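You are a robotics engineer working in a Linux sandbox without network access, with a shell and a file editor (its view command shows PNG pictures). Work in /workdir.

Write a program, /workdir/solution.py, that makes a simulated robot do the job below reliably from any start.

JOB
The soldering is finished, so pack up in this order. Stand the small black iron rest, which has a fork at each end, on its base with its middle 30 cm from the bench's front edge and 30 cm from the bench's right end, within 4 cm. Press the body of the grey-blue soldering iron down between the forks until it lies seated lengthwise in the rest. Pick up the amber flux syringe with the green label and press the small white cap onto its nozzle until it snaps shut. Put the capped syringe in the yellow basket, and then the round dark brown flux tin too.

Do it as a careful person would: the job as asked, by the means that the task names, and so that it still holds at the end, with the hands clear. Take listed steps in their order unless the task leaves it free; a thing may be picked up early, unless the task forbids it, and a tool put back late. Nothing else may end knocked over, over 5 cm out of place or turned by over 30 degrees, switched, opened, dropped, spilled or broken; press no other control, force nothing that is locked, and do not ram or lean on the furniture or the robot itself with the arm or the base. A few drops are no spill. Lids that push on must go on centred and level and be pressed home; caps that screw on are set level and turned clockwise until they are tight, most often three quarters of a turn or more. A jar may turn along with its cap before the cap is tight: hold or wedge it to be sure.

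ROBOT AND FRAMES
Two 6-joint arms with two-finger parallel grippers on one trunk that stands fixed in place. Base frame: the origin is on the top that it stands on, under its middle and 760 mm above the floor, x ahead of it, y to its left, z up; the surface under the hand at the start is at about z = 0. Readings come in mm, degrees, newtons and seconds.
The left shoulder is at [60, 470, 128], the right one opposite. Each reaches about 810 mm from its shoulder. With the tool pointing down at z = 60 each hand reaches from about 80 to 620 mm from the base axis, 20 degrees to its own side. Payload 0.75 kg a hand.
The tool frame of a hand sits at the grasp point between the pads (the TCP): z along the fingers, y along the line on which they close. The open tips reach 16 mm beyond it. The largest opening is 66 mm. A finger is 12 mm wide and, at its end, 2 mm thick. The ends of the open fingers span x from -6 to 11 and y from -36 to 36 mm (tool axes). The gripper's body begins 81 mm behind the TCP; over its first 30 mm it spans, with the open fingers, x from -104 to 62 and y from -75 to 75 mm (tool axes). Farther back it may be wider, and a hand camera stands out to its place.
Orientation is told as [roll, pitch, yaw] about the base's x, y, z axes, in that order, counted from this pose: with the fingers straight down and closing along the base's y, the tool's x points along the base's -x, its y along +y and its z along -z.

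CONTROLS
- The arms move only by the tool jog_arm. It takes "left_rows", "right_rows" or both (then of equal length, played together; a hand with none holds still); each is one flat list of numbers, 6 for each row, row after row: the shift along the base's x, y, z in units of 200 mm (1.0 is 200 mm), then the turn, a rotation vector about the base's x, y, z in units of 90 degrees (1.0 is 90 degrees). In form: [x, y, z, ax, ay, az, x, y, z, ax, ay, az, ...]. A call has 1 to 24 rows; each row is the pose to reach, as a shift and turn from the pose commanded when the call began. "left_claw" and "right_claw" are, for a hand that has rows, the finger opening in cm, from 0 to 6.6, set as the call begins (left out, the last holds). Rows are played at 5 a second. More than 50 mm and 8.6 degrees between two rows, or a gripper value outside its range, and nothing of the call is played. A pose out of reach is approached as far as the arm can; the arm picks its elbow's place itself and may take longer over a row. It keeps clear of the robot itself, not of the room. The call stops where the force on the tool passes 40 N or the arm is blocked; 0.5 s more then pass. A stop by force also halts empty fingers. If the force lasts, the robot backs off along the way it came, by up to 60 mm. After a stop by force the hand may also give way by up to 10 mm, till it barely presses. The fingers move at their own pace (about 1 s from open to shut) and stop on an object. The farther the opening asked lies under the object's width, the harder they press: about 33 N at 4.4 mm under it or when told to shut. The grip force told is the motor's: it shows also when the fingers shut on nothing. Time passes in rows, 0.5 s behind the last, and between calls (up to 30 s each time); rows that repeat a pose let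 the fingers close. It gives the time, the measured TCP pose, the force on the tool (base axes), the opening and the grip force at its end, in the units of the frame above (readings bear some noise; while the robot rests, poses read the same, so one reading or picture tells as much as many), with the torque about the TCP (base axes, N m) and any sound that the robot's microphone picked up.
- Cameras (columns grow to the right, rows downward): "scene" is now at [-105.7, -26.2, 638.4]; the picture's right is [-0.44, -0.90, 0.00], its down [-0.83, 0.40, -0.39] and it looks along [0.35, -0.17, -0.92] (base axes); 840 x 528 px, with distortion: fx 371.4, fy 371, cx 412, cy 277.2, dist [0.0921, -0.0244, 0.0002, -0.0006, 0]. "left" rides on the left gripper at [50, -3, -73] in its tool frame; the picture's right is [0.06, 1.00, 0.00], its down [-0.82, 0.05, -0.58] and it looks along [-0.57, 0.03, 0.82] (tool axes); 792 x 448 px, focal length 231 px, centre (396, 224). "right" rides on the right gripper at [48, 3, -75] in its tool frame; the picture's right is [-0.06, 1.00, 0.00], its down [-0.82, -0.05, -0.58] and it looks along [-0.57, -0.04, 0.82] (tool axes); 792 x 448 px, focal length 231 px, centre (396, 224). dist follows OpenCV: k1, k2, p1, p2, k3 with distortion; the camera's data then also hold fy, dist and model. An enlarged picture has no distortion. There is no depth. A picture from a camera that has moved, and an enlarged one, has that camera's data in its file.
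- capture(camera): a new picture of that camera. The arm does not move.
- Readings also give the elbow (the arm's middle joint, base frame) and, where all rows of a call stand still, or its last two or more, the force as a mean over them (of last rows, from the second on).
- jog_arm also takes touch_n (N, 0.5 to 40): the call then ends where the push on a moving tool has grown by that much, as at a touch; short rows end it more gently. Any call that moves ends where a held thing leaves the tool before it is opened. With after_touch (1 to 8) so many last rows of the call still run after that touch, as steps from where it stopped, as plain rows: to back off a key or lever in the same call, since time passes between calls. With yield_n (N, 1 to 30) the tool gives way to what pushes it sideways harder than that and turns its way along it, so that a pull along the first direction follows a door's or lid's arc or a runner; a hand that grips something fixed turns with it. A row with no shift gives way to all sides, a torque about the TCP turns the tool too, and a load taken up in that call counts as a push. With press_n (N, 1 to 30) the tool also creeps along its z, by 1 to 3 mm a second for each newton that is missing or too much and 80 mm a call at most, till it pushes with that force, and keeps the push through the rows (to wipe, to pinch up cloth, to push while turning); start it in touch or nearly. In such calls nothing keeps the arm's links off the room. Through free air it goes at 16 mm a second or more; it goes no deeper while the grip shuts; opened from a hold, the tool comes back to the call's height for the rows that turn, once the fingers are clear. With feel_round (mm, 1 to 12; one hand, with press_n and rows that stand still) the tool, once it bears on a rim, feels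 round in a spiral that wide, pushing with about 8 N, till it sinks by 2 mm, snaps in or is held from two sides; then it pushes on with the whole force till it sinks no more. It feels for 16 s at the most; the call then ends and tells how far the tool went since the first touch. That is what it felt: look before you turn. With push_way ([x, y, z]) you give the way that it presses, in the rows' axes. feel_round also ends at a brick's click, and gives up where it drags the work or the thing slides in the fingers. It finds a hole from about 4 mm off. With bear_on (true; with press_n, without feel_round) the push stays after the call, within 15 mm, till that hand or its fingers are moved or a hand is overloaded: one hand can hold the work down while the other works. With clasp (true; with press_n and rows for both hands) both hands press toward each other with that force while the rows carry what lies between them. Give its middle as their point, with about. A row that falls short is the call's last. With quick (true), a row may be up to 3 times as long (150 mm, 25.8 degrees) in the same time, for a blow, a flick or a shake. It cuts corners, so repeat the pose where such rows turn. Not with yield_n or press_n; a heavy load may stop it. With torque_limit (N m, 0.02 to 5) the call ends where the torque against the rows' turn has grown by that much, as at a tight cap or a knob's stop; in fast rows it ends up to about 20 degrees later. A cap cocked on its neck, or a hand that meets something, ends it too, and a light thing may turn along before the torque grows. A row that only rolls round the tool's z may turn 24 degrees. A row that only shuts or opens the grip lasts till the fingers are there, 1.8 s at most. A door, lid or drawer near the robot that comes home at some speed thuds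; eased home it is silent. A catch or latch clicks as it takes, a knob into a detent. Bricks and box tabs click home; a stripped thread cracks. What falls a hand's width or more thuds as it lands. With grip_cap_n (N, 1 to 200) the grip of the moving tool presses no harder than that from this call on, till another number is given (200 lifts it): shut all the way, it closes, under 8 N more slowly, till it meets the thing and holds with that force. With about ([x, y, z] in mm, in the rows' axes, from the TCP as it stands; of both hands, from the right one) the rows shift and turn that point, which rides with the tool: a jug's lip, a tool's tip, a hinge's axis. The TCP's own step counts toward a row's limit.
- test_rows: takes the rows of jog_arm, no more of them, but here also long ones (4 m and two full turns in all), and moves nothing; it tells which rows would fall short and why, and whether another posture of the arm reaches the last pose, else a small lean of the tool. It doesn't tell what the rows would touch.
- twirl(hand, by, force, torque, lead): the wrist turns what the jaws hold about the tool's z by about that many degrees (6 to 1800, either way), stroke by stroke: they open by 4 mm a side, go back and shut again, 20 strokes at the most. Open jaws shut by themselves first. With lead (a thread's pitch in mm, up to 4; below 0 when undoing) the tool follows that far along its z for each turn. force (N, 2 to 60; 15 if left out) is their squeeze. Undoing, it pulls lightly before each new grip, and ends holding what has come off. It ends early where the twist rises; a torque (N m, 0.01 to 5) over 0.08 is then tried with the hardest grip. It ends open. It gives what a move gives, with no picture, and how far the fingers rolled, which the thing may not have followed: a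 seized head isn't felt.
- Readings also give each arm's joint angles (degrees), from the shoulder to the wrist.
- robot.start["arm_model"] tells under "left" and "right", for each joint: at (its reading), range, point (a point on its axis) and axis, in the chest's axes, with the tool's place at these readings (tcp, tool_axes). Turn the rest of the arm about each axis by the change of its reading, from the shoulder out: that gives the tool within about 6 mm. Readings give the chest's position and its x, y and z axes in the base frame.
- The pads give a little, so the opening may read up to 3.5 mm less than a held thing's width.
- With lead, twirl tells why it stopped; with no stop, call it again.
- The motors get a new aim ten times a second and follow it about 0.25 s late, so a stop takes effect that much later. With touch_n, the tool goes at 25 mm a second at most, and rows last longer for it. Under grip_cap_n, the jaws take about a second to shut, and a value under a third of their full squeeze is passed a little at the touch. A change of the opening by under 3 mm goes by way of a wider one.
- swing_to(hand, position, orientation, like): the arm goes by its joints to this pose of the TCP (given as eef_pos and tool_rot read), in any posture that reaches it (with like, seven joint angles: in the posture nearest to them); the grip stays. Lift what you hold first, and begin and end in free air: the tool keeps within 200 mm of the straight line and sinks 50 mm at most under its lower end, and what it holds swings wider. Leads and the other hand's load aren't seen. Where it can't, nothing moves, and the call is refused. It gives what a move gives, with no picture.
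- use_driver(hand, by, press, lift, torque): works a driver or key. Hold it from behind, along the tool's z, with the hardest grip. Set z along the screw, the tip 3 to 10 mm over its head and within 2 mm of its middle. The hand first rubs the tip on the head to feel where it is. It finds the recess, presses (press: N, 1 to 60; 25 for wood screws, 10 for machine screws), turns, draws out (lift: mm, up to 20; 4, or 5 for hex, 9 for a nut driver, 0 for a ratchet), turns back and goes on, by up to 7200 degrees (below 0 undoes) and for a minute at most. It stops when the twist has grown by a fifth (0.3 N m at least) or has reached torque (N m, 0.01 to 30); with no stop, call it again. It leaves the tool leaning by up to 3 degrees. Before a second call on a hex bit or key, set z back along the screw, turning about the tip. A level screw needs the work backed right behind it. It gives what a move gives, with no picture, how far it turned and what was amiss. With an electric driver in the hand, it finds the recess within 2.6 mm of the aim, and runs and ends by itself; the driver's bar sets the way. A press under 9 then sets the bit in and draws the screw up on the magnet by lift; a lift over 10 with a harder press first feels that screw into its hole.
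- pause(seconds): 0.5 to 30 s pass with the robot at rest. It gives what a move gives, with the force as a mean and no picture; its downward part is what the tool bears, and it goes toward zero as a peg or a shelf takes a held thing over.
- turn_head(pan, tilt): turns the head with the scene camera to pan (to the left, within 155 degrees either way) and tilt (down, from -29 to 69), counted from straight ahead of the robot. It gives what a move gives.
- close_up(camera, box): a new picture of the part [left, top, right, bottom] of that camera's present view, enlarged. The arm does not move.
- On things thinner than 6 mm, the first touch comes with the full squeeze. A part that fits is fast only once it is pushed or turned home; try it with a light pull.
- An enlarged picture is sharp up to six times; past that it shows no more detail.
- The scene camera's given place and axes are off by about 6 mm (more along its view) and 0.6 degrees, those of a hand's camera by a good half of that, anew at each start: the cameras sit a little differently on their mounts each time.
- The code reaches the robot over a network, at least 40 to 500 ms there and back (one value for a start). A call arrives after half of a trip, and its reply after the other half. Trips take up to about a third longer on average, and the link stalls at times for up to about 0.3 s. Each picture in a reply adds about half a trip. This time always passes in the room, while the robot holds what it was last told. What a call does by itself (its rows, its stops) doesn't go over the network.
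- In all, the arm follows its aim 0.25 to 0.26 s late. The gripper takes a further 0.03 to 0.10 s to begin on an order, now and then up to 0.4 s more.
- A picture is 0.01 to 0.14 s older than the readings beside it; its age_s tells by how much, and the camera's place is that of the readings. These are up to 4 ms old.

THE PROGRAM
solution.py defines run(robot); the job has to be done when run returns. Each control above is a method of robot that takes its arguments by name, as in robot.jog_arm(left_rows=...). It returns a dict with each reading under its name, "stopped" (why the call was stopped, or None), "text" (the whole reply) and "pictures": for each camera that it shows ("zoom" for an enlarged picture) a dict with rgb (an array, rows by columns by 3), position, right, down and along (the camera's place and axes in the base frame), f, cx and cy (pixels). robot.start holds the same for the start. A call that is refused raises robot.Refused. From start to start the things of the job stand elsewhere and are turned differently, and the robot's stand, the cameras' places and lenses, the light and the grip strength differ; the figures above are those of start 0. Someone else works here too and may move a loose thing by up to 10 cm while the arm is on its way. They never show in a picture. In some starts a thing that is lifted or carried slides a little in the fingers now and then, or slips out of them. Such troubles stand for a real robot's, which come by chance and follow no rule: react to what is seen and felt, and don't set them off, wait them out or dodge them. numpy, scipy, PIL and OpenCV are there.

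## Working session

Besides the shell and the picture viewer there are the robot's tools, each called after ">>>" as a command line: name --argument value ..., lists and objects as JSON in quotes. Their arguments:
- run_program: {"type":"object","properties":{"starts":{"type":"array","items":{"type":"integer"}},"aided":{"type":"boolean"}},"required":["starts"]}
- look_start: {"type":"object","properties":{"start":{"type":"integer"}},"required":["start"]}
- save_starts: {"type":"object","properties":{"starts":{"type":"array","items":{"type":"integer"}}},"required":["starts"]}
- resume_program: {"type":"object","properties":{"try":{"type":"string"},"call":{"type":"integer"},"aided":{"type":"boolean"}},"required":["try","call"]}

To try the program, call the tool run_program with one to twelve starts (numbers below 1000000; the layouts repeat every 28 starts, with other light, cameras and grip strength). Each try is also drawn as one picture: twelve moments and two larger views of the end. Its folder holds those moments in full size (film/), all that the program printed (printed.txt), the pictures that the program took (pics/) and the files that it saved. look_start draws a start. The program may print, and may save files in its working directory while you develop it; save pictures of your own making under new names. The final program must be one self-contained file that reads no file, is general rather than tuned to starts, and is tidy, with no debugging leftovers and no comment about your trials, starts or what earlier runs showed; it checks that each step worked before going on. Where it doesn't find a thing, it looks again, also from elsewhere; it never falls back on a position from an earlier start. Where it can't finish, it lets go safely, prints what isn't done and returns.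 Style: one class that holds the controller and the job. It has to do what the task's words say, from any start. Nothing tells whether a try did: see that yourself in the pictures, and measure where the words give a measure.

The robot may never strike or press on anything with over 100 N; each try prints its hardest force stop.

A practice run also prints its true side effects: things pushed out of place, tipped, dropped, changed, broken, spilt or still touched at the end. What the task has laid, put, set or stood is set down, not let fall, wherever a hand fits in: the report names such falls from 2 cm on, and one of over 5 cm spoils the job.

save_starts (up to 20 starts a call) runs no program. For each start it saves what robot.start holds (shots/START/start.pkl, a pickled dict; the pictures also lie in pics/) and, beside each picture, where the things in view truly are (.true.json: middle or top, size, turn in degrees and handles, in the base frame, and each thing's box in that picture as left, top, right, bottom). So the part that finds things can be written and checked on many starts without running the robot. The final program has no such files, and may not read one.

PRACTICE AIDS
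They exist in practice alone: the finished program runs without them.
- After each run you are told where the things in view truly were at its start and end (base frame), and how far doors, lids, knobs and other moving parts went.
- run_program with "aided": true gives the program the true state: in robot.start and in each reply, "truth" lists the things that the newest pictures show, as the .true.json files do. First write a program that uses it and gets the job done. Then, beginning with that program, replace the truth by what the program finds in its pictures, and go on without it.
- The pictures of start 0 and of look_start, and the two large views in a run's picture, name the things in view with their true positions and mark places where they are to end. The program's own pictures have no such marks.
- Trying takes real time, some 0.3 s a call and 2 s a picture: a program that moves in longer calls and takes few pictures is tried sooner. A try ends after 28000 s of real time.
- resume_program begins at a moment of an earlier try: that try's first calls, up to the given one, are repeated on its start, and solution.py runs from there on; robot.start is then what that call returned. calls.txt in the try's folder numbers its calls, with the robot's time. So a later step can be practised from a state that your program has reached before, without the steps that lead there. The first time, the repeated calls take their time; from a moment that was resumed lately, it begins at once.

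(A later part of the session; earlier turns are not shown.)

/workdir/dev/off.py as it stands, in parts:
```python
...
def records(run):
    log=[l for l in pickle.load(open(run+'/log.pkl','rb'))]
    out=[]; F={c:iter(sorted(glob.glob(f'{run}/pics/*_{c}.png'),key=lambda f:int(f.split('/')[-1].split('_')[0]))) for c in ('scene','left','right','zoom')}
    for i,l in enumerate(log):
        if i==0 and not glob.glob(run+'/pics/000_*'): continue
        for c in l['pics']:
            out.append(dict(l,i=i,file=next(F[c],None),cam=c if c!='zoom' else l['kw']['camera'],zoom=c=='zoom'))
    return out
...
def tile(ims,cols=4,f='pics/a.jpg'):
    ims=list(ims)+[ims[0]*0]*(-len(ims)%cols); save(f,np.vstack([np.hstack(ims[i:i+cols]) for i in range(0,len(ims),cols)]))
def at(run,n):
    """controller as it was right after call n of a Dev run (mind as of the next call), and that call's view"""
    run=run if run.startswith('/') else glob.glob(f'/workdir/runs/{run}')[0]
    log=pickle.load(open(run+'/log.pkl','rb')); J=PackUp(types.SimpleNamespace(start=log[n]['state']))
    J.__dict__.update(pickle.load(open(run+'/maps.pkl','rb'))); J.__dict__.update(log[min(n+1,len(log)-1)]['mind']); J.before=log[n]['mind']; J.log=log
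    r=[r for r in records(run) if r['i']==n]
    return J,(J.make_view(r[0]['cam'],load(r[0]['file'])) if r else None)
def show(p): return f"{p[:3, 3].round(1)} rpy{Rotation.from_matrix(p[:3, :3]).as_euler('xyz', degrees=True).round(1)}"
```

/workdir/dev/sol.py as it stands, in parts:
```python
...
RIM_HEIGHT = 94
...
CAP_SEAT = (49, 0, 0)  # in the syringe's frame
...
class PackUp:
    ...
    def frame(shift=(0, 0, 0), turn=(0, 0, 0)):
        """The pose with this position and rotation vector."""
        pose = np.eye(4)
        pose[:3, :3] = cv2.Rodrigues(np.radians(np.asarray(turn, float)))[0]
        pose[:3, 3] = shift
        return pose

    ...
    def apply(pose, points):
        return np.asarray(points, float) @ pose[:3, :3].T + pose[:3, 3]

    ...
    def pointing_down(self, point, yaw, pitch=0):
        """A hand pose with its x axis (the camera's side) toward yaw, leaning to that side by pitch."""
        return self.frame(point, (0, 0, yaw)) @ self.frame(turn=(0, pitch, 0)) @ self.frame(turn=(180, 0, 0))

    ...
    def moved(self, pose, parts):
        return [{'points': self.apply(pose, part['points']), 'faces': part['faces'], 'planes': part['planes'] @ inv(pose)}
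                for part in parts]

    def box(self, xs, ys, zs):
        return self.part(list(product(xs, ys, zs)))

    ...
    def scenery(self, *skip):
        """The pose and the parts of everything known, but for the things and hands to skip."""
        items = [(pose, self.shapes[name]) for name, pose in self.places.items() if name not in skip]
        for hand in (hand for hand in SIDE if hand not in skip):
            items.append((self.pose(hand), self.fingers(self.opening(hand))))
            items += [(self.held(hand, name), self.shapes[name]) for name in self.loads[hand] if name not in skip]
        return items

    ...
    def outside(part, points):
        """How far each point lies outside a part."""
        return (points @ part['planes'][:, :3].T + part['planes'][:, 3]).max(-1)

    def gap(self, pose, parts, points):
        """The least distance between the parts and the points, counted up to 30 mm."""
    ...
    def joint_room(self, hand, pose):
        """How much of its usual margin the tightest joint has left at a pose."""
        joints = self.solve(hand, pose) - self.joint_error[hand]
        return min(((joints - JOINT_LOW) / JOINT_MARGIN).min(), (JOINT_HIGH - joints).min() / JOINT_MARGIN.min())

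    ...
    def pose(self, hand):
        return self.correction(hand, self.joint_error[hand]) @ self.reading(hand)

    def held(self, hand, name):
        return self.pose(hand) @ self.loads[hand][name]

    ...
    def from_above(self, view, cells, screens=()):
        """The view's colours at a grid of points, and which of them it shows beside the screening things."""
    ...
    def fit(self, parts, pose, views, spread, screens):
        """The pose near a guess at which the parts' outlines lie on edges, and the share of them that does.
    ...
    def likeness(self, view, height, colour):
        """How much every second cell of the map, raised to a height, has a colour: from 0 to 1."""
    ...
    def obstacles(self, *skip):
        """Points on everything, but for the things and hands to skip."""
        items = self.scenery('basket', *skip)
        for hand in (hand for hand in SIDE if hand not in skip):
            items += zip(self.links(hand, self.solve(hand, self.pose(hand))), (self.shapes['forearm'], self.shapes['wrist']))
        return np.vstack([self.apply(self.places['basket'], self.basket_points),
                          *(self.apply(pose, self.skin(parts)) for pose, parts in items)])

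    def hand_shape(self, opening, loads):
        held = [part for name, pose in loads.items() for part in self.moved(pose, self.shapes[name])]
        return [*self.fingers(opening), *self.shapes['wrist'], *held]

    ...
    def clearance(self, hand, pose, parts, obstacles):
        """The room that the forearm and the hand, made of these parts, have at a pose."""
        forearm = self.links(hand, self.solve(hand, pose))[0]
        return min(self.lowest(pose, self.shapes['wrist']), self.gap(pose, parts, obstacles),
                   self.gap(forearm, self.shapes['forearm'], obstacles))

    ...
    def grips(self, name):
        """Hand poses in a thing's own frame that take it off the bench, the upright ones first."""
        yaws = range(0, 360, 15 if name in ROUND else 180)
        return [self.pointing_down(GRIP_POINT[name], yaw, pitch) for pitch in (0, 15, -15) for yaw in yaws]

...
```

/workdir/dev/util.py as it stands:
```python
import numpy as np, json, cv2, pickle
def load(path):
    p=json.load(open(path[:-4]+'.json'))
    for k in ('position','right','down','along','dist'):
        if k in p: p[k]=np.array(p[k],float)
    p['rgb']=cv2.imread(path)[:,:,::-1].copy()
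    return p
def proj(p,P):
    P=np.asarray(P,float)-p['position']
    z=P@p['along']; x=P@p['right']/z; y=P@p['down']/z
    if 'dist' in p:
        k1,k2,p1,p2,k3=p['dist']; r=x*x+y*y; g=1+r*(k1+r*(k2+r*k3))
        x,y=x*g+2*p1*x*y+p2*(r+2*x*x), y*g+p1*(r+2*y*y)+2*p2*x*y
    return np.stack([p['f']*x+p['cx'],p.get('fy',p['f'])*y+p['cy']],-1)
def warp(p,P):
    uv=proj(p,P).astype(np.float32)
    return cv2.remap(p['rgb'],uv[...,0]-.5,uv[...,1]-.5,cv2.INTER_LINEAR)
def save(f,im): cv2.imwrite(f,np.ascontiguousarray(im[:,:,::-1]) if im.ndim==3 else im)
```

View /workdir/runs/018_start0/film.png

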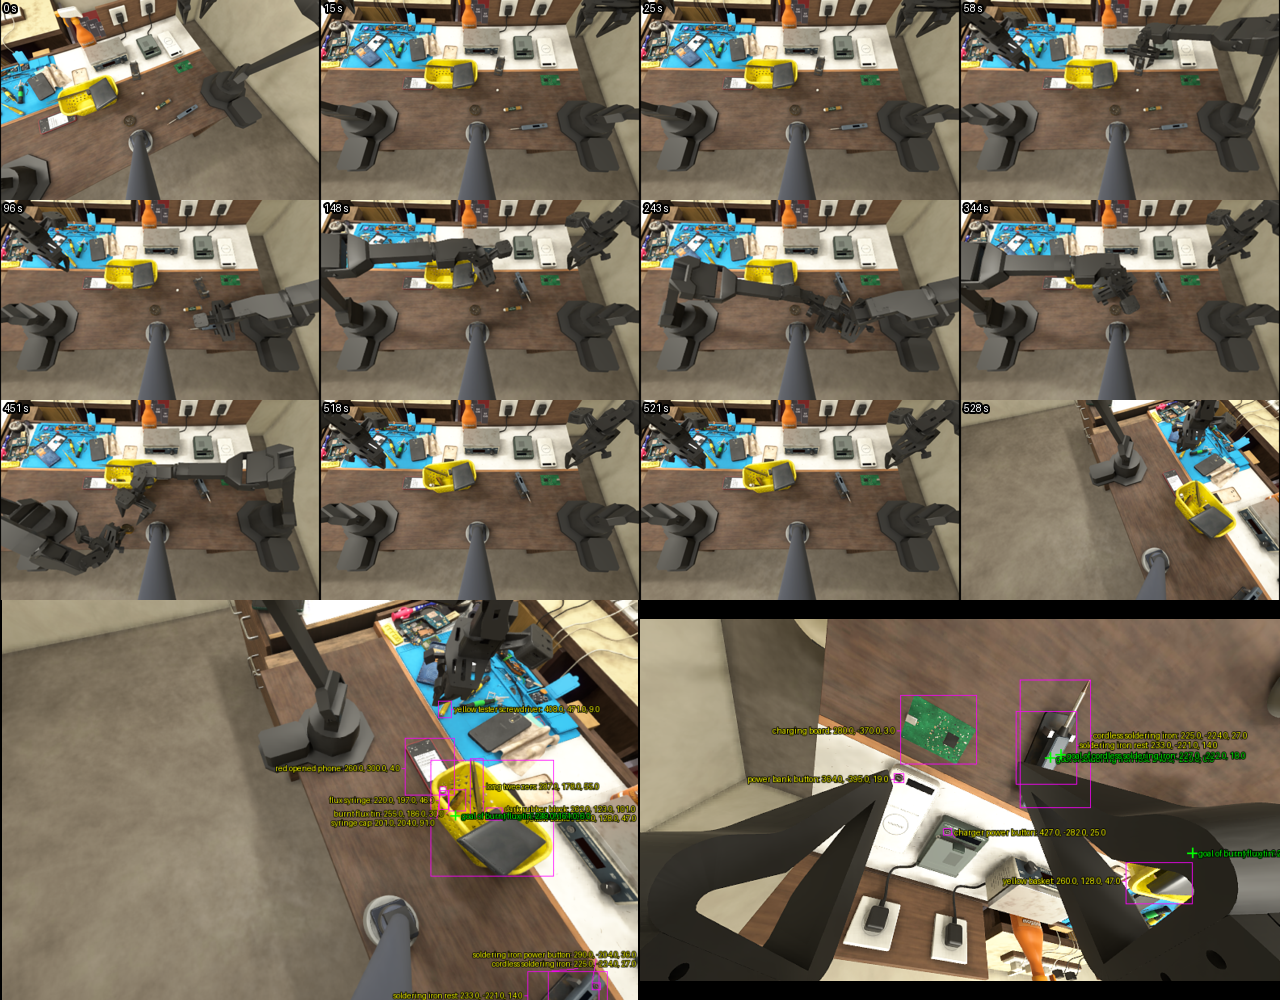

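```bash
cd /workdir && awk -F'[][ ]' '$2>=139 && $2<=155 || $2>=213 && $2<=230' runs/018_start0/dev.txt | cut -c1-170 | grep -v fit; cat > dev/t11.py <<'E'
from off import *
log=pickle.load(open('runs/018_start0/log.pkl','rb'))
for n,l in enumerate(log):
    if l['truth'] and n>25:
        T={t['name']:t for t in l['truth']}
        s=' '.join(f"{k.split()[-1]}{np.array(T[k]['centre']).astype(int)}y{T[k]['yaw']:.0f}t{T[k].get('tilt')}" for k in T if any(w in k for w in ('basket','tweezers','wallet')) )
        if n in (29,140,151,154,160,202,214,225,228): print(n,l['name'],s)
ims=[]
for r in records('runs/018_start0'):
    if r['i'] in (29,140,151,154,214,225,228): ims.append(load(r['file'])['rgb'][:,100:700])
tile(ims,3)
E
PYTHONPATH=dev python dev/t11.py
```

```text
[139 t297] travel left [238.6 194.6 199.9] rpy[180. -30. 150.] q [ 50.  14.  80.  11. 114.  22.] left [-0.7 -1.  -1.3 -0.1  0.1 -0. ]
[140 t297]   register left True [-9.6 -0.9  0.5 -0.9  2.1 -1.4]
[141 t300]   slide left [  8.9  -0.  -16.8] left [-0.1  0.3  2.1 -0.2 -0.4  0.1] F [1.4, -3.1, 6.1] 
[142 t302]   slide left [-0.1  0.3  2.1] left [-0.5 -1.  -0.2  0.   0.1  0.1] F [7.8, -9.0, 1.2] 
[143 t306]   slide left [ -0.5  -1.  -74.2] left [ 0.5 -0.3  0.4 -0.1 -0.1  0.2] F [2.5, -1.8, 6.2] 
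[144 t308]   slide left [ 0.5 -0.3 -3.6] left [ 1.   0.6 -0.6  0.2 -0.   0. ] F [1.9, -2.5, 5.4] 
[145 t310]   slide left [ 1.   0.6 -6.6] left [-0.5 -0.7  1.1 -0.   0.1 -0.2] F [2.7, -3.2, 6.3] 
[146 t312]   slide left [-0.5 -0.7 -4.9] left [ 0.9  0.6 -0.4  0.1 -0.3 -0.1] F [1.3, -2.3, 6.1] 
[147 t314]   slide left [ 0.9  0.6 -6.4] left [ 0.2  0.4 -0.1 -0.  -0.  -0.3] F [2.5, -2.5, 5.2] 
[148 t316]   slide left [ 0.2  0.4 -6.1] left [ 0.4 -0.1  0.2 -0.1 -0.  -0.2] F [1.9, -2.3, 5.7] 
[149 t318]   slide left [ 0.4 -0.1 -5.8] left [-0.4 -0.3  0.  -0.1 -0.  -0. ] F [0.6, -3.9, 5.4] 
[150 t321]   slide left [-0.4 -0.3 -6. ] left [ 0.2  0.5 -0.9  0.2  0.   0.1] F [4.2, -3.4, 10.0] 
[152 t322] claw left 24 -> 23.7 0.0 at [237.7 193.7  71.2]
[153 t327]   slide left [  0.9   0.9 128.7] left [-0.7  0.  -1.7  0.3  0.1  0. ] F [-1.1, 3.1, -8.6] 
[155 t330] travel left [230.  360.  178.2] rpy[180.   0. 147.] q [ 33. -29. 124.  -0.  85.  -0.] left [ 0.6 -0.9  2.4 -0.6 -0.8 -0.1]
[213 t477] travel left [258.6 182.7 179.8] rpy[-170.  -10.   30.] q [ 62.   5.  91. -10.  94. -87.] left [-0.5 -0.3 -0.3  0.1 -0.  -0.1]
[214 t477]   register left True [-5.  -2.2 -0.5  0.4 -0.2  0.1]
[215 t480]   slide left [  5.4   5.8 -16.5] left [ 0.5  1.  -1.4  0.6  0.2 -0.1] F [6.7, -14.8, 3.4] 
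[216 t484]   slide left [  0.5   1.  -75.4] left [-0.8  0.  -1.9  0.2  0.2  0.2] F [2.1, -4.3, 7.0] 
[217 t486]   slide left [-0.8  0.  -1.9] left [-0.  -1.1  0.5  0.1  0.2 -0. ] F [2.3, -3.2, 6.9] 
[218 t488]   slide left [-0.  -1.1 -3.5] left [0.  1.1 0.8 0.2 0.  0. ] F [-0.6, 3.8, 3.1] 
[219 t490]   slide left [ 0.   1.1 -5.2] left [-1.  -1.   2.4  0.  -0.   0.2] F [0.4, 1.4, 3.2] 
[220 t492]   slide left [-1.  -1.  -3.6] left [ 0.3 -0.4 -0.  -0.1 -0.1 -0.1] F [1.6, 0.0, 5.5] 
[221 t494]   slide left [ 0.3 -0.4 -6. ] left [-0.1 -0.6  0.5 -0.1  0.1 -0.2] F [1.9, -3.0, 6.4] 
[222 t496]   slide left [-0.1 -0.6 -5.5] left [ 1.2 -0.   1.4 -0.1 -0.3 -0.1] F [-0.3, -1.3, 5.5] 
[223 t498]   slide left [ 1.2 -0.  -4.6] left [-0.5 -0.4 -0.1 -0.2 -0.   0. ] F [1.3, -2.9, 6.3] 
[224 t500]   slide left [-0.5 -0.4 -6.1] left [-0.4  0.6  0.3  0.2  0.1  0. ] F [1.9, -2.6, 5.5] 
[226 t502] claw left 17 -> 16.8 0.0 at [259.5 186.5  48.1]
[227 t507]   slide left [ -0.1   0.1 129.9] left [ 1.3 -0.3  0.  -0.1 -0.2 -0.3] F [0.3, 1.1, -8.9] 
[230 t514] travel left [230.  360.  178.2] rpy[180.   0. 147.] q [ 33. -29. 124.  -0.  85.  -0.] left [-0.3  0.5  0.5 -0.9 -0.6  0.1]Traceback (most recent call last):
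  File "/workdir/dev/t11.py", line 1, in <module>
    from off import *
  File "/workdir/dev/off.py", line 2, in <module>
    from util import load,save
  File "/workdir/dev/util.py", line 1, in <module>
    import numpy as np, json, cv2, pickle
ModuleNotFoundError: No module named 'cv2'
```

View /workdir/pics/a.jpg

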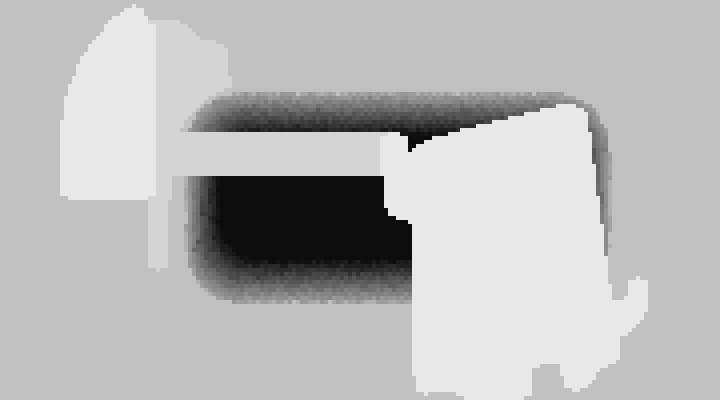

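```bash
cd /workdir && python dev/t11.py
```

```text
29 capture basket[275 120  47]y-90t0 tweezers[294 196  98]y-92t1 wallet[246  67 104]y-84t0
140 capture basket[275 120  47]y-90t0 tweezers[294 196  98]y-92t1 wallet[246  67 104]y-84t0
151 capture basket[275 120  47]y-90t0 tweezers[294 196  98]y-92t1 wallet[247  67 104]y-84t0
154 capture basket[275 120  47]y-90t0 tweezers[297 200  98]y-92t0 wallet[246  67 104]y-84t0
160 capture basket[275 120  47]y-90t0 wallet[246  67 104]y-84t0 tweezers[297 200  98]y-92t0
202 capture basket[275 120  47]y-90t0 wallet[246  67 104]y-84t0 tweezers[297 200  98]y-92t0
214 capture basket[275 120  47]y-90t0 tweezers[297 200  98]y-92t0 wallet[246  67 104]y-84t0
225 capture basket[260 128  47]y-80t0 tweezers[287 179  55]y-89t90 wallet[241  71 104]y-73t0
228 capture basket[260 128  47]y-80t0 wallet[242  70 104]y-74t0 tweezers[287 178  55]y-88t90
```

View /workdir/pics/a.jpg

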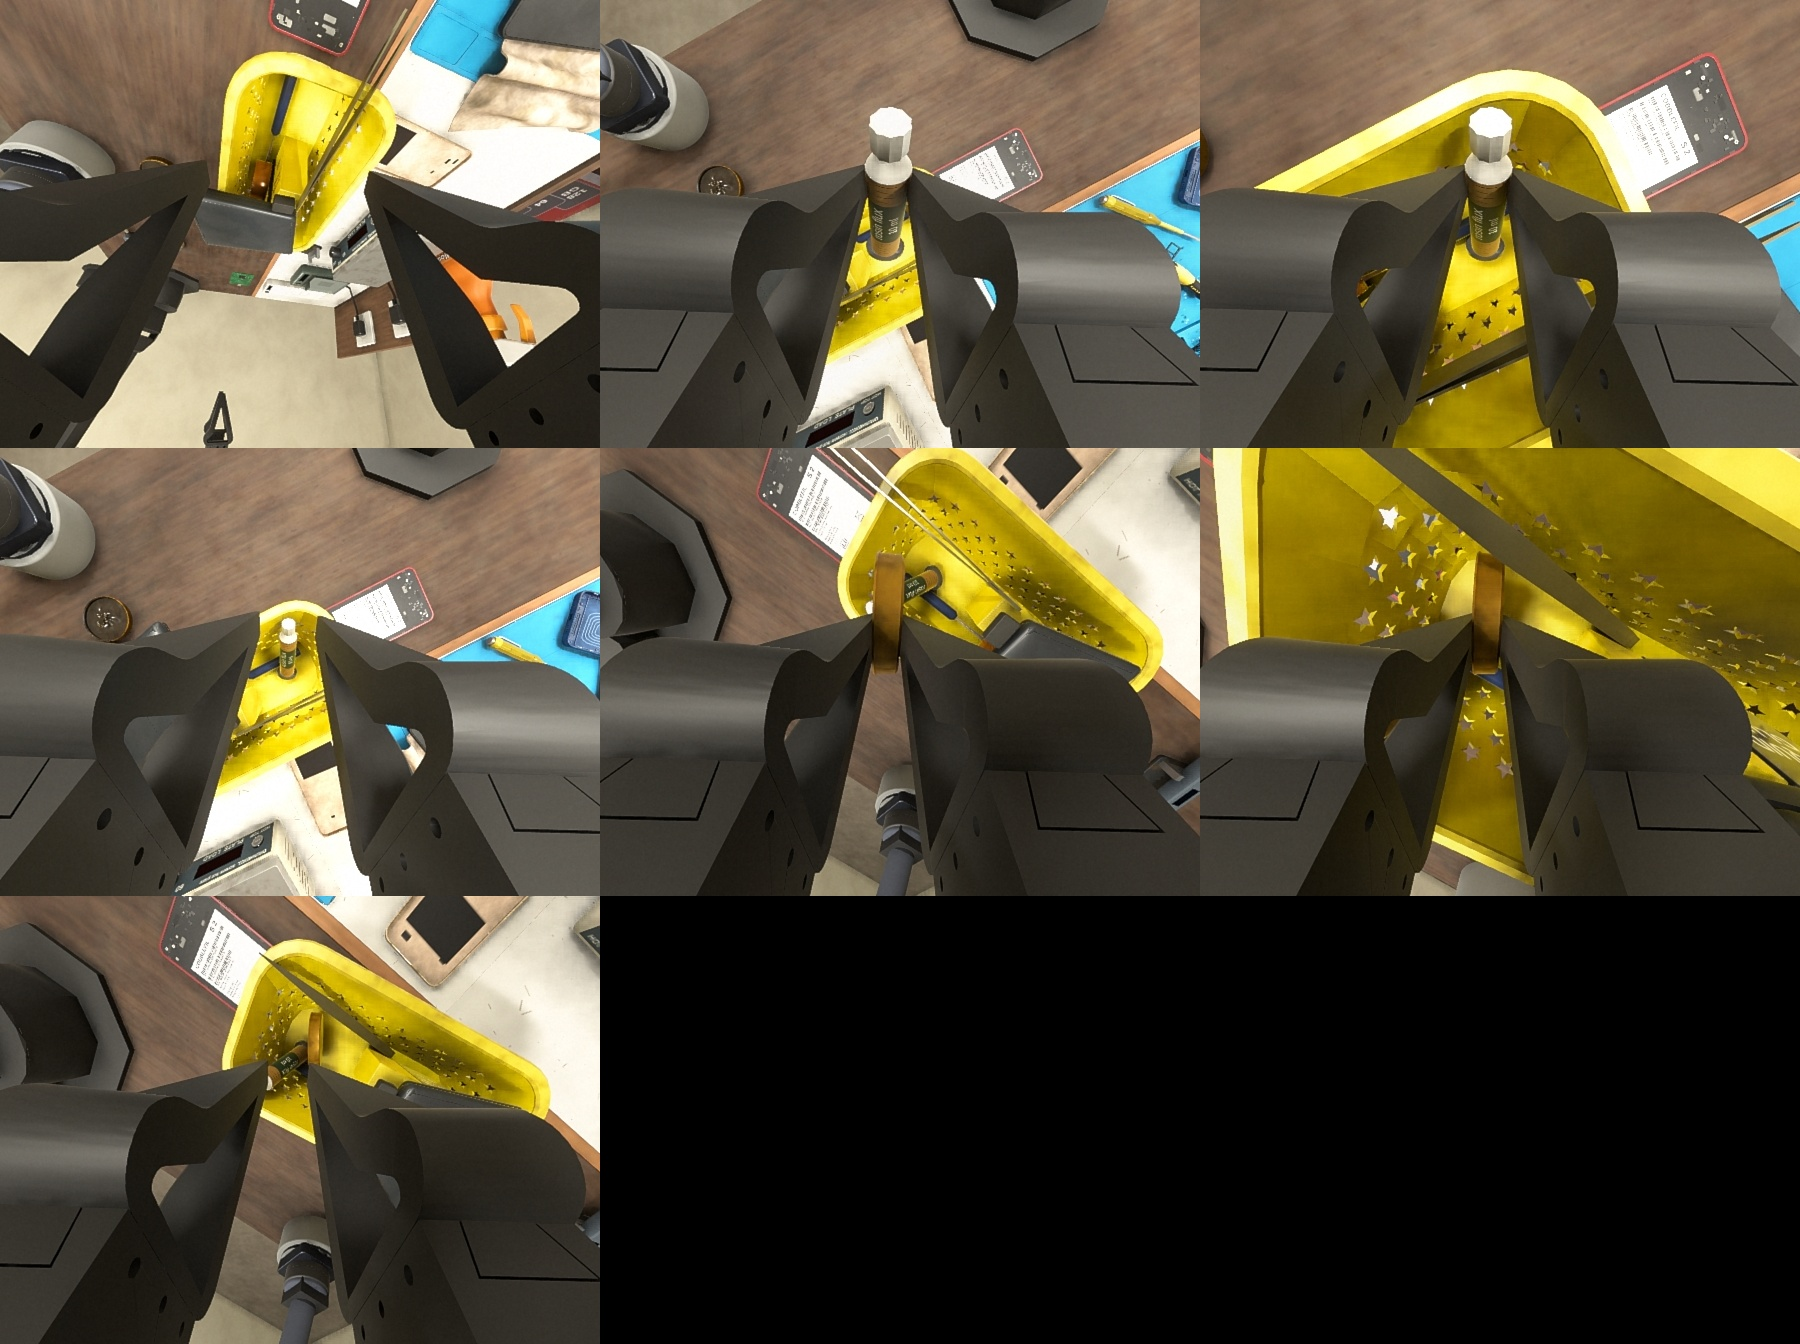

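```bash
cd /workdir
cat > dev/t12.py <<'E'
from off import *
J,v=at('018_start0',29)
P=J.apply(J.places['basket'],J.basket_points)
im=np.zeros((260,400),np.float32); ij=np.round(P[:,:2]-(140,-60)).astype(int); ok=(ij>=0).all(1)&(ij<im.shape).all(1)
np.maximum.at(im,tuple(ij[ok].T),P[ok,2]); im=cv2.dilate(im,np.ones((2,2)))
im=cv2.applyColorMap((im*2.2).astype(np.uint8),cv2.COLORMAP_TURBO)[::-1,::-1,::-1]
im=cv2.resize(im,(800,520),interpolation=0)
tw=P[(P[:,2]>100)&(abs(P[:,1]-177)<3)]; print(tw[:,0].min(),tw[:,0].max())
z=[r for r in records('runs/018_start0') if r['zoom'] and r['i']<27][-1]
a=cv2.resize(load(z['file'])['rgb'],(800,520)); print(z['i'],load(z['file'])['rgb'].shape)
tile([im,a],2)
for t in J.log[29]['truth']:
    if abs(t['centre'][0]-275)<70 and abs(t['centre'][1]-120)<130: print({k:t[k] for k in t if k not in('box',)})
E
python dev/t12.py
```

```text
287.99999999999994 339.99999999999994
25 (526, 840, 3)Traceback (most recent call last):
  File "/workdir/dev/t12.py", line 13, in <module>
    if abs(t['centre'][0]-275)<70 and abs(t['centre'][1]-120)<130: print({k:t[k] for k in t if k not in('box',)})
           ~^^^^^^^^^^
KeyError: 'centre'
```

View /workdir/pics/a.jpg

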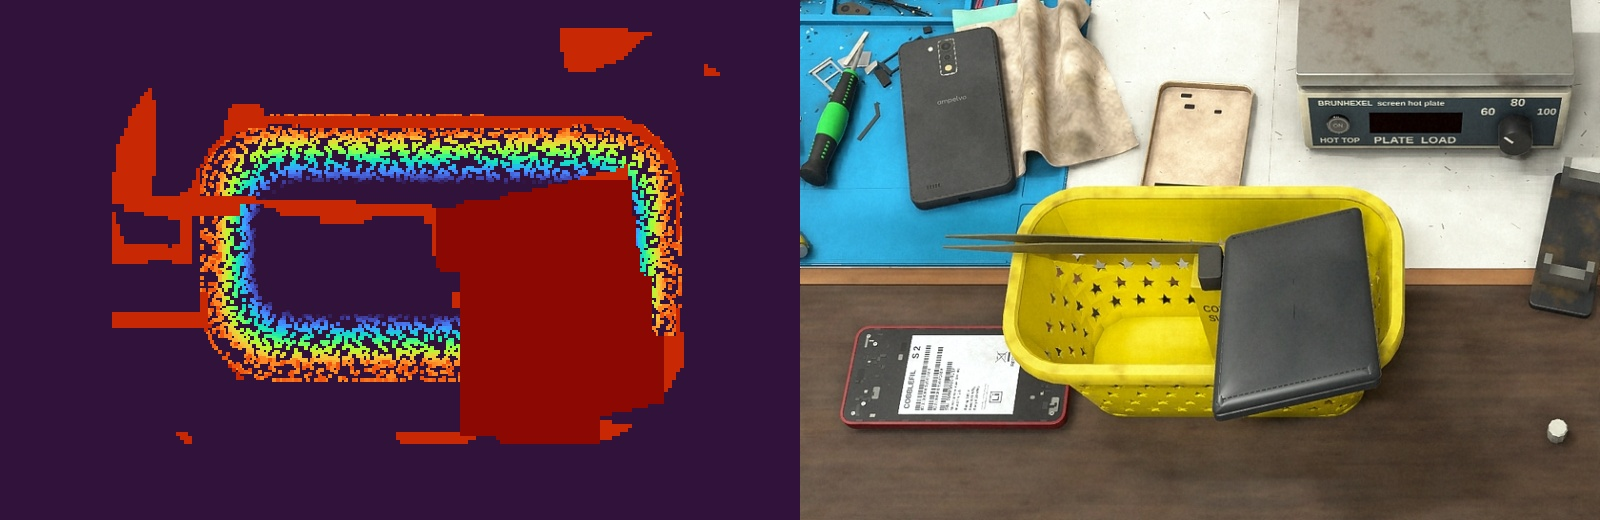

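```bash
cd /workdir && cat > dev/t13.py <<'E'
from off import *
from scipy.ndimage import grey_dilation
J,v=at('018_start0',140)
for t in J.log[29]['truth']:
    if 'centre' in t and abs(t['centre'][0]-275)<70 and abs(t['centre'][1]-120)<130: print({k:t[k] for k in t if k in('name','centre','size','yaw','tilt')})
J.shapes['syringe'] += J.moved(J.frame(CAP_SEAT, (0, 90, 0)), J.shapes['cap'])
B=J.places['basket']; PTS=J.apply(B,J.basket_points)
fl=J.skin(J.shapes['hollow']); fl=fl[fl[:,2]<90]; PTS=np.vstack([PTS,J.apply(B,fl)])
cell=2
def relief(way,margin,extra=None):
    P=PTS if extra is None else np.vstack([PTS,extra])
    P=J.apply(inv(way),P-B[:3,3]); R=np.full((300,300),-60.)
    np.maximum.at(R,tuple((np.round(P[:,:2]/cell).astype(int)+150).T),P[:,2])
    k=int(margin/cell); d=margin**2-(np.mgrid[-k:k+1,-k:k+1]**2).sum(0)*cell**2
    return grey_dilation(R,footprint=d>=0,structure=np.sqrt(d.clip(0)))
def search(name,load,opening,turns,ways,margin,extra=None,score=None):
    skin=J.skin(J.hand_shape(opening,{name:load})); skin=skin[::2]; ls=J.apply(load,np.vstack([p['points'] for p in J.shapes[name]]))
    out=[]
    for w in ways:
        way=J.frame(turn=w); R=relief(way,margin,extra)
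        c=np.round(J.apply(inv(way),np.array([258,177,50])-B[:3,3])[:2]/cell).astype(int)+150
        free=c+np.mgrid[-10:11,-12:13].reshape(2,-1).T
        for tt in turns:
            turn=J.pointing_down((0,0,0),tt[0],tt[1])@J.frame(turn=(tt[2],0,0))
            if J.joint_room('left',J.frame((258,177,50))@turn)<0.6: continue
            p=J.apply(inv(way)@turn,skin[J.apply(turn,skin)[:,2]<110])
            o=np.argsort(p[:,2]); ij,u=np.unique(np.round(p[o,:2]/cell).astype(int)@(300,1),return_index=True)
            h=(R.ravel()[(free@(300,1))[:,None]+ij]-p[o[u],2]).max(1)
            pos=J.apply(way,np.c_[(free-150)*cell,h])+B[:3,3]
            cen=pos+(turn@load)[:3,3]; low=pos[:,2]+J.apply(turn,ls)[:,2].min()
            sc=cen[:,2] if score is None else score(cen,(turn@load)[:3,0])
            i=sc.argmin(); out.append((sc[i],tt,w,pos[i].round(),cen[i].round(),low[i].round(),(turn@load)[:3,0]))
    return sorted(out,key=lambda o:o[0])
if __name__=='__main__':
    J2,_=at('018_start0',214); tin=J2.loads['left']['tin']; print(tin.round(2))
    turns=list(product(range(135,226,15),range(-30,31,10),(0,-12,12)))
    for m in (6,9):
        for off in (8,17):
            L=J.frame((0,0,off),(90,0,0))
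            for ways in ([(0,0,0)],[(0,-10,0),(0,-20,0)]):
                print('tin',m,off,*search('tin',L,17,turns,ways,m)[0][1:6])
        for gx,gp in ((22,30),(22,0),(30,45)):
            L=inv(J.pointing_down((gx,0,-4.5),0,gp))
            for ways in ([(0,0,0)],[(0,-15,0),(0,-30,0)]):
                print('syr',m,gx,gp,*search('syringe',L,23,turns,ways,m)[0][1:])
E
time OMP_NUM_THREADS=1 python dev/t13.py
```

```text
{'name': 'yellow basket', 'centre': [275.0, 120.0, 47.0], 'size': [239.0, 132.0, 94.0], 'yaw': -90.0, 'tilt': 0}
{'name': 'long tweezers', 'centre': [294.0, 196.0, 98.0], 'size': [168.0, 9.0, 9.0], 'yaw': -92.0, 'tilt': 1}
{'name': 'dark rubber block', 'centre': [276.0, 116.0, 101.0], 'size': [14.0, 22.0, 13.0], 'yaw': -87.0, 'tilt': 0}
{'name': 'black wallet', 'centre': [246.0, 67.0, 104.0], 'size': [96.0, 125.0, 19.0], 'yaw': -84.0, 'tilt': 0}
{'name': 'swab carton', 'centre': [282.0, 110.0, 49.0], 'size': [36.0, 30.0, 91.0], 'yaw': -93.0, 'tilt': 0}
{'name': 'blue pry tool', 'centre': [255.0, 144.0, 9.0], 'size': [116.0, 12.0, 12.0], 'yaw': -90.0, 'tilt': 0}
{'name': 'glue carton', 'centre': [280.0, 68.0, 49.0], 'size': [44.0, 34.0, 91.0], 'yaw': -86.0, 'tilt': 0}
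{'name': 'amber tape roll', 'centre': [253.0, 68.0, 30.0], 'size': [55.0, 55.0, 20.0], 'yaw': -88.0, 'tilt': 90}
[[ 0.24 -0.97  0.01 -0.83]
 [ 0.04  0.   -1.    1.6 ]
 [ 0.97  0.24  0.04  9.24]
 [ 0.    0.    0.    1.  ]]
tin 6 8 (225, 20, 0) (0, 0, 0) [259. 181.  61.] [261. 183.  53.] 27.0
tin 6 8 (180, 20, 0) (0, -20, 0) [272. 175.  43.] [275. 175.  35.] 9.0
tin 6 17 (225, 20, 0) (0, 0, 0) [259. 181.  61.] [263. 185.  45.] 19.0
tin 6 17 (180, 20, 0) (0, -20, 0) [273. 191.  51.] [279. 191.  35.] 9.0
syr 6 22 30 (180, -30, -12) (0, 0, 0) [239. 187.  70.] [254. 188.  53.] 12.0 [-0.51 -0.1   0.86]
syr 6 22 30 (180, -20, 12) (0, -15, 0) [247. 159.  64.] [265. 157.  51.] 12.0 [-0.65  0.1   0.76]
syr 6 22 0 (225, -30, 0) (0, 0, 0) [239. 171. 102.] [254. 186.  95.] 66.0 [-0.61 -0.61  0.5 ]
syr 6 22 0 (225, -30, 12) (0, -15, 0) [245. 153.  79.] [259. 168.  72.] 43.0 [-0.61 -0.61  0.5 ]
syr 6 30 45 (135, 0, 12) (0, 0, 0) [243. 191.  66.] [257. 171.  48.] 12.0 [-0.4   0.6   0.69]
syr 6 30 45 (150, 0, 12) (0, -15, 0) [245. 185.  63.] [265. 169.  45.] 9.0 [-0.54  0.48  0.69]
tin 9 8 (225, 20, 0) (0, 0, 0) [259. 177.  67.] [261. 179.  60.] 34.0
tin 9 8 (195, 20, 0) (0, -20, 0) [269. 185.  57.] [271. 185.  50.] 23.0
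tin 9 17 (225, 0, 12) (0, 0, 0) [259. 185.  71.] [261. 182.  55.] 28.0
tin 9 17 (195, 20, 0) (0, -20, 0) [269. 183.  56.] [275. 184.  40.] 14.0
syr 9 22 30 (180, -30, 0) (0, 0, 0) [239. 193.  81.] [253. 193.  65.] 23.0 [-0.5   0.    0.87]
syr 9 22 30 (165, -20, -12) (0, -30, 0) [251. 189.  73.] [268. 186.  59.] 21.0 [-0.65  0.07  0.76]
syr 9 22 0 (225, 30, -12) (0, 0, 0) [257. 183.  91.] [269. 194. 105.] 73.0 [-0.61 -0.61 -0.5 ]
syr 9 22 0 (225, -30, 12) (0, -30, 0) [246. 159.  85.] [261. 174.  78.] 49.0 [-0.61 -0.61  0.5 ]
syr 9 30 45 (135, -10, 12) (0, 0, 0) [243. 197.  75.] [255. 179.  53.] 13.0 [-0.3   0.51  0.8 ]
syr 9 30 45 (150, 0, 12) (0, -15, 0) [246. 185.  67.] [266. 169.  49.] 13.0 [-0.54  0.48  0.69]
real	0m7.824s
user	0m7.645s
sys	0m0.128s
```

```bash
cd /workdir && cat > dev/t14.py <<'E'
from off import *
for n,name,tn in ((140,'syringe','flux syringe'),(151,'syringe','flux syringe'),(214,'tin','burnt flux tin'),(225,'tin','burnt flux tin')):
    J,v=at('018_start0',n); 
    if n in (151,225): J.__dict__.update(J.before)
    T={t['name']:t for t in J.log[n]['truth']}
    print(n,J.held('left',name)[:3,3],T[tn]['centre'])
    tw=J.apply(J.frame((294,196,98),(0,0,-92)),J.skin([J.box((-84,84),(-4.5,4.5),(-4.5,4.5))]))
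    print('  gap tw',J.gap(J.pose('left'),J.hand_shape(23.7,{}),tw),'map',J.gap(J.pose('left'),J.hand_shape(23.7,{}),J.apply(J.places['basket'],J.basket_points)))
    p,q=J.fit(J.shapes['basket'],J.places['basket'],[v],(3,3,3,.3,.3,1),J.scenery('basket')); print('  ',show(p),q)
E
python dev/t14.py
```

```text
140 [244.1  185.35 184.96] [243.0, 186.0, 184.0]
  gap tw 30.0 map 30.0
   [274.8 117.8  -0.4] rpy[-0.  -0.  89.1] 0.8999453783035278
151 [253.59 185.29  55.51] [253.0, 187.0, 56.0]
  gap tw -0.4350878653687782 map 1.5327809138671737
   [277.2 115.2   1.8] rpy[-0.1 -0.  89.7] 0.8163532018661499
214 [254.75 181.23 170.17] [252.0, 183.0, 169.0]
  gap tw 30.0 map 30.0
   [275.5 118.6  -3. ] rpy[ 0.   0.3 89.8] 0.8459801077842712
225 [260.53 186.29  39.29] [258.0, 189.0, 38.0]
  gap tw -0.8072583112763008 map 1.7969826115816665
   [268.7 118.2  -1.7] rpy[ 0.2 -0.3 90.4] 0.692851185798645
```

```bash
cd /workdir && cat > dev/t15.py <<'E'
from t13 import *
J3,_=at('018_start0',155)
g=J3.grips('tin')[:24]; ob=J3.obstacles('right','tin'); parts=J3.hand_shape(66,{})
print([(round(J3.joint_room('right',J3.places['tin']@x),1),round(J3.clearance('right',J3.places['tin']@x,parts,ob))) for x in g[::2]])
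S=J.frame((0,0,43),(0,-90,0))
for gx,gp in ((22,30),(22,40),(26,40),(18,40),(18,45),(22,45)):
    L=S@J.pointing_down((gx,0,-4.5),0,gp); pts=J.apply(L,J.skin(J.hand_shape(18,{})))
    print(gx,gp,[[round(J.gap(J.pointing_down((0,0,89.5),yaw,rp),J.hand_shape(33,{}),pts)) for rp in rps] for yaw,rps in ((0,(0,15)),(180,(0,-15)))])
turns=list(product(range(120,241,15),range(-30,31,10),(0,-12,12)))
for gx,gp in ((22,30),(22,40),(18,45)):
    L=inv(J.pointing_down((gx,0,-4.5),0,gp))
    for m in (9,11):
        print('syr',m,gx,gp,*search('syringe',L,23,turns,[(0,0,0),(0,-15,0),(0,-30,0)],m,score=lambda c,a:c[:,2]+0.4*abs(c[:,0]-275))[0][1:])
turns=list(product(range(0,360,15),range(-30,31,10),(0,-12,12)))
for m in (8,9,11):
    print('tin',m,*search('tin',J.frame((0,0,14),(90,0,0)),15,turns,[(0,0,0),(0,-15,0),(0,-30,0)],m)[0][1:6])
E
time OMP_NUM_THREADS=1 python dev/t15.py | tail -16
```

```text
[(np.float64(1.7), 1), (np.float64(1.7), 6), (np.float64(1.2), 5), (np.float64(-0.3), -4), (np.float64(1.7), -8), (np.float64(1.7), 2), (np.float64(1.7), 1), (np.float64(1.7), 1), (np.float64(1.7), 1), (np.float64(1.7), -8), (np.float64(1.7), -8), (np.float64(1.7), 5)]
22 30 [[7, 8], [4, 8]]
22 40 [[-1, 4], [-11, 4]]
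26 40 [[-4, 2], [-13, 2]]
18 40 [[1, 6], [-9, 6]]
18 45 [[-10, 4], [-12, 2]]
22 45 [[-12, 2], [-13, 0]]
syr 9 22 30 (135, -10, -12) (0, -30, 0) [256. 193.  72.] [271. 180.  61.] 27.0 [-0.62  0.47  0.63]
syr 11 22 30 (180, -20, 0) (0, -30, 0) [251. 169.  78.] [268. 169.  64.] 25.0 [-0.64  0.    0.77]
syr 9 22 40 (180, -10, 0) (0, -30, 0) [252. 183.  67.] [270. 183.  53.] 14.0 [-0.64  0.    0.77]
syr 11 22 40 (165, -10, 0) (0, -30, 0) [252. 181.  71.] [269. 176.  57.] 19.0 [-0.62  0.17  0.77]
syr 9 18 45 (180, -10, 0) (0, -30, 0) [253. 167.  65.] [267. 167.  53.] 12.0 [-0.57  0.    0.82]
syr 11 18 45 (180, -10, 0) (0, -30, 0) [254. 169.  68.] [268. 169.  56.] 16.0 [-0.57  0.    0.82]
tin 8 (165, 20, 12) (0, -15, 0) [267. 157.  50.] [271. 153.  37.] 11.0
tin 9 (165, 20, 12) (0, -15, 0) [267. 155.  52.] [271. 151.  39.] 13.0
tin 11 (255, 0, 12) (0, 0, 0) [261. 183.  69.] [263. 182.  55.] 29.0
real	0m16.502s
user	0m15.996s
sys	0m0.281s
```

```bash
cd /workdir && cat > dev/t15.py <<'E'
import t13
from t13 import *
loc=J.apply(inv(B),PTS); pile=(loc[:,2]>RIM_HEIGHT+.5)|(J.outside(J.shapes['hollow'][0],loc)<-1)
ALL=PTS.copy(); old=t13.relief
def rel(way,m,extra=None):
    t13.PTS=ALL[pile]; a=old(way,m[1]); t13.PTS=ALL[~pile]; return np.maximum(a,old(way,m[0],extra))
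t13.relief=rel
turns=list(product(range(120,241,15),range(-30,31,10),(0,-12,12)))
W=[(0,0,0),(0,-15,0),(0,-30,0)]
for gx,gp in ((22,30),(18,30)):
    L=inv(J.pointing_down((gx,0,-4.5),0,gp))
    for m in ((5,10),(5,12)):
        print('syr',m,gx,gp,*search('syringe',L,23,turns,W,m,score=lambda c,a:c[:,2]+0.4*abs(c[:,0]-275))[0][1:])
turns=list(product(range(0,360,15),range(-30,31,10),(0,-12,12)))
for y,yaw,e in ((177,180,36),(160,180,36),(190,180,36),(155,145,25)):
  S=J.frame((295,y,13),(0,0,yaw))@J.frame(turn=(0,-e,0))@J.frame((43,0,0))
  for m in ((5,10),(5,12)):
    print('tin',y,yaw,m,*search('tin',J.frame((0,0,14),(90,0,0)),15,turns,W,m,J.apply(S,J.skin(J.shapes['syringe'])))[0][1:6])
J,v=at('018_start0',25)
rgb,sh=J.from_above(v,J.cells[::2,::2]+(0,0,100)); w=J.likeness(v,100,'wood'); s=np.s_[190:330,330:510]
tile([cv2.resize(x[s][::-1,::-1].astype(np.uint8),None,fx=4,fy=4) for x in (rgb,np.dstack([w*255]*3))],2)
E
time OMP_NUM_THREADS=1 python dev/t15.py | tail -12
```

```text
syr (5, 10) 22 30 (180, -10, 0) (0, -30, 0) [252. 183.  67.] [272. 183.  56.] 22.0 [-0.77  0.    0.64]
syr (5, 12) 22 30 (180, -20, 12) (0, -30, 0) [245. 161.  72.] [262. 159.  58.] 20.0 [-0.65  0.1   0.76]
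syr (5, 10) 18 30 (195, -10, 0) (0, -30, 0) [250. 169.  70.] [267. 173.  62.] 27.0 [-0.74 -0.2   0.64]
syr (5, 12) 18 30 (195, -10, 0) (0, -30, 0) [249. 169.  72.] [266. 173.  63.] 29.0 [-0.74 -0.2   0.64]
tin 177 180 (5, 10) (195, 10, 12) (0, -15, 0) [264. 153.  48.] [267. 150.  35.] 9.0
tin 177 180 (5, 12) (165, 20, 12) (0, -15, 0) [263. 153.  50.] [267. 149.  37.] 11.0
tin 160 180 (5, 10) (0, -10, 0) (0, -15, 0) [267. 193.  50.] [270. 193.  36.] 10.0
tin 160 180 (5, 12) (210, 20, 0) (0, -15, 0) [261. 189.  58.] [265. 191.  45.] 19.0
tin 190 180 (5, 10) (195, 10, 12) (0, -15, 0) [264. 153.  48.] [267. 150.  35.] 9.0
tin 190 180 (5, 12) (165, 20, 12) (0, -15, 0) [263. 157.  50.] [267. 153.  37.] 11.0
tin 155 145 (5, 10) (345, -10, -12) (0, -15, 0) [264. 153.  53.] [266. 149.  40.] 13.0
tin 155 145 (5, 12) (165, 20, 12) (0, -15, 0) [262. 153.  53.] [266. 149.  40.] 14.0
real	0m24.133s
user	0m23.989s
sys	0m0.142s
```

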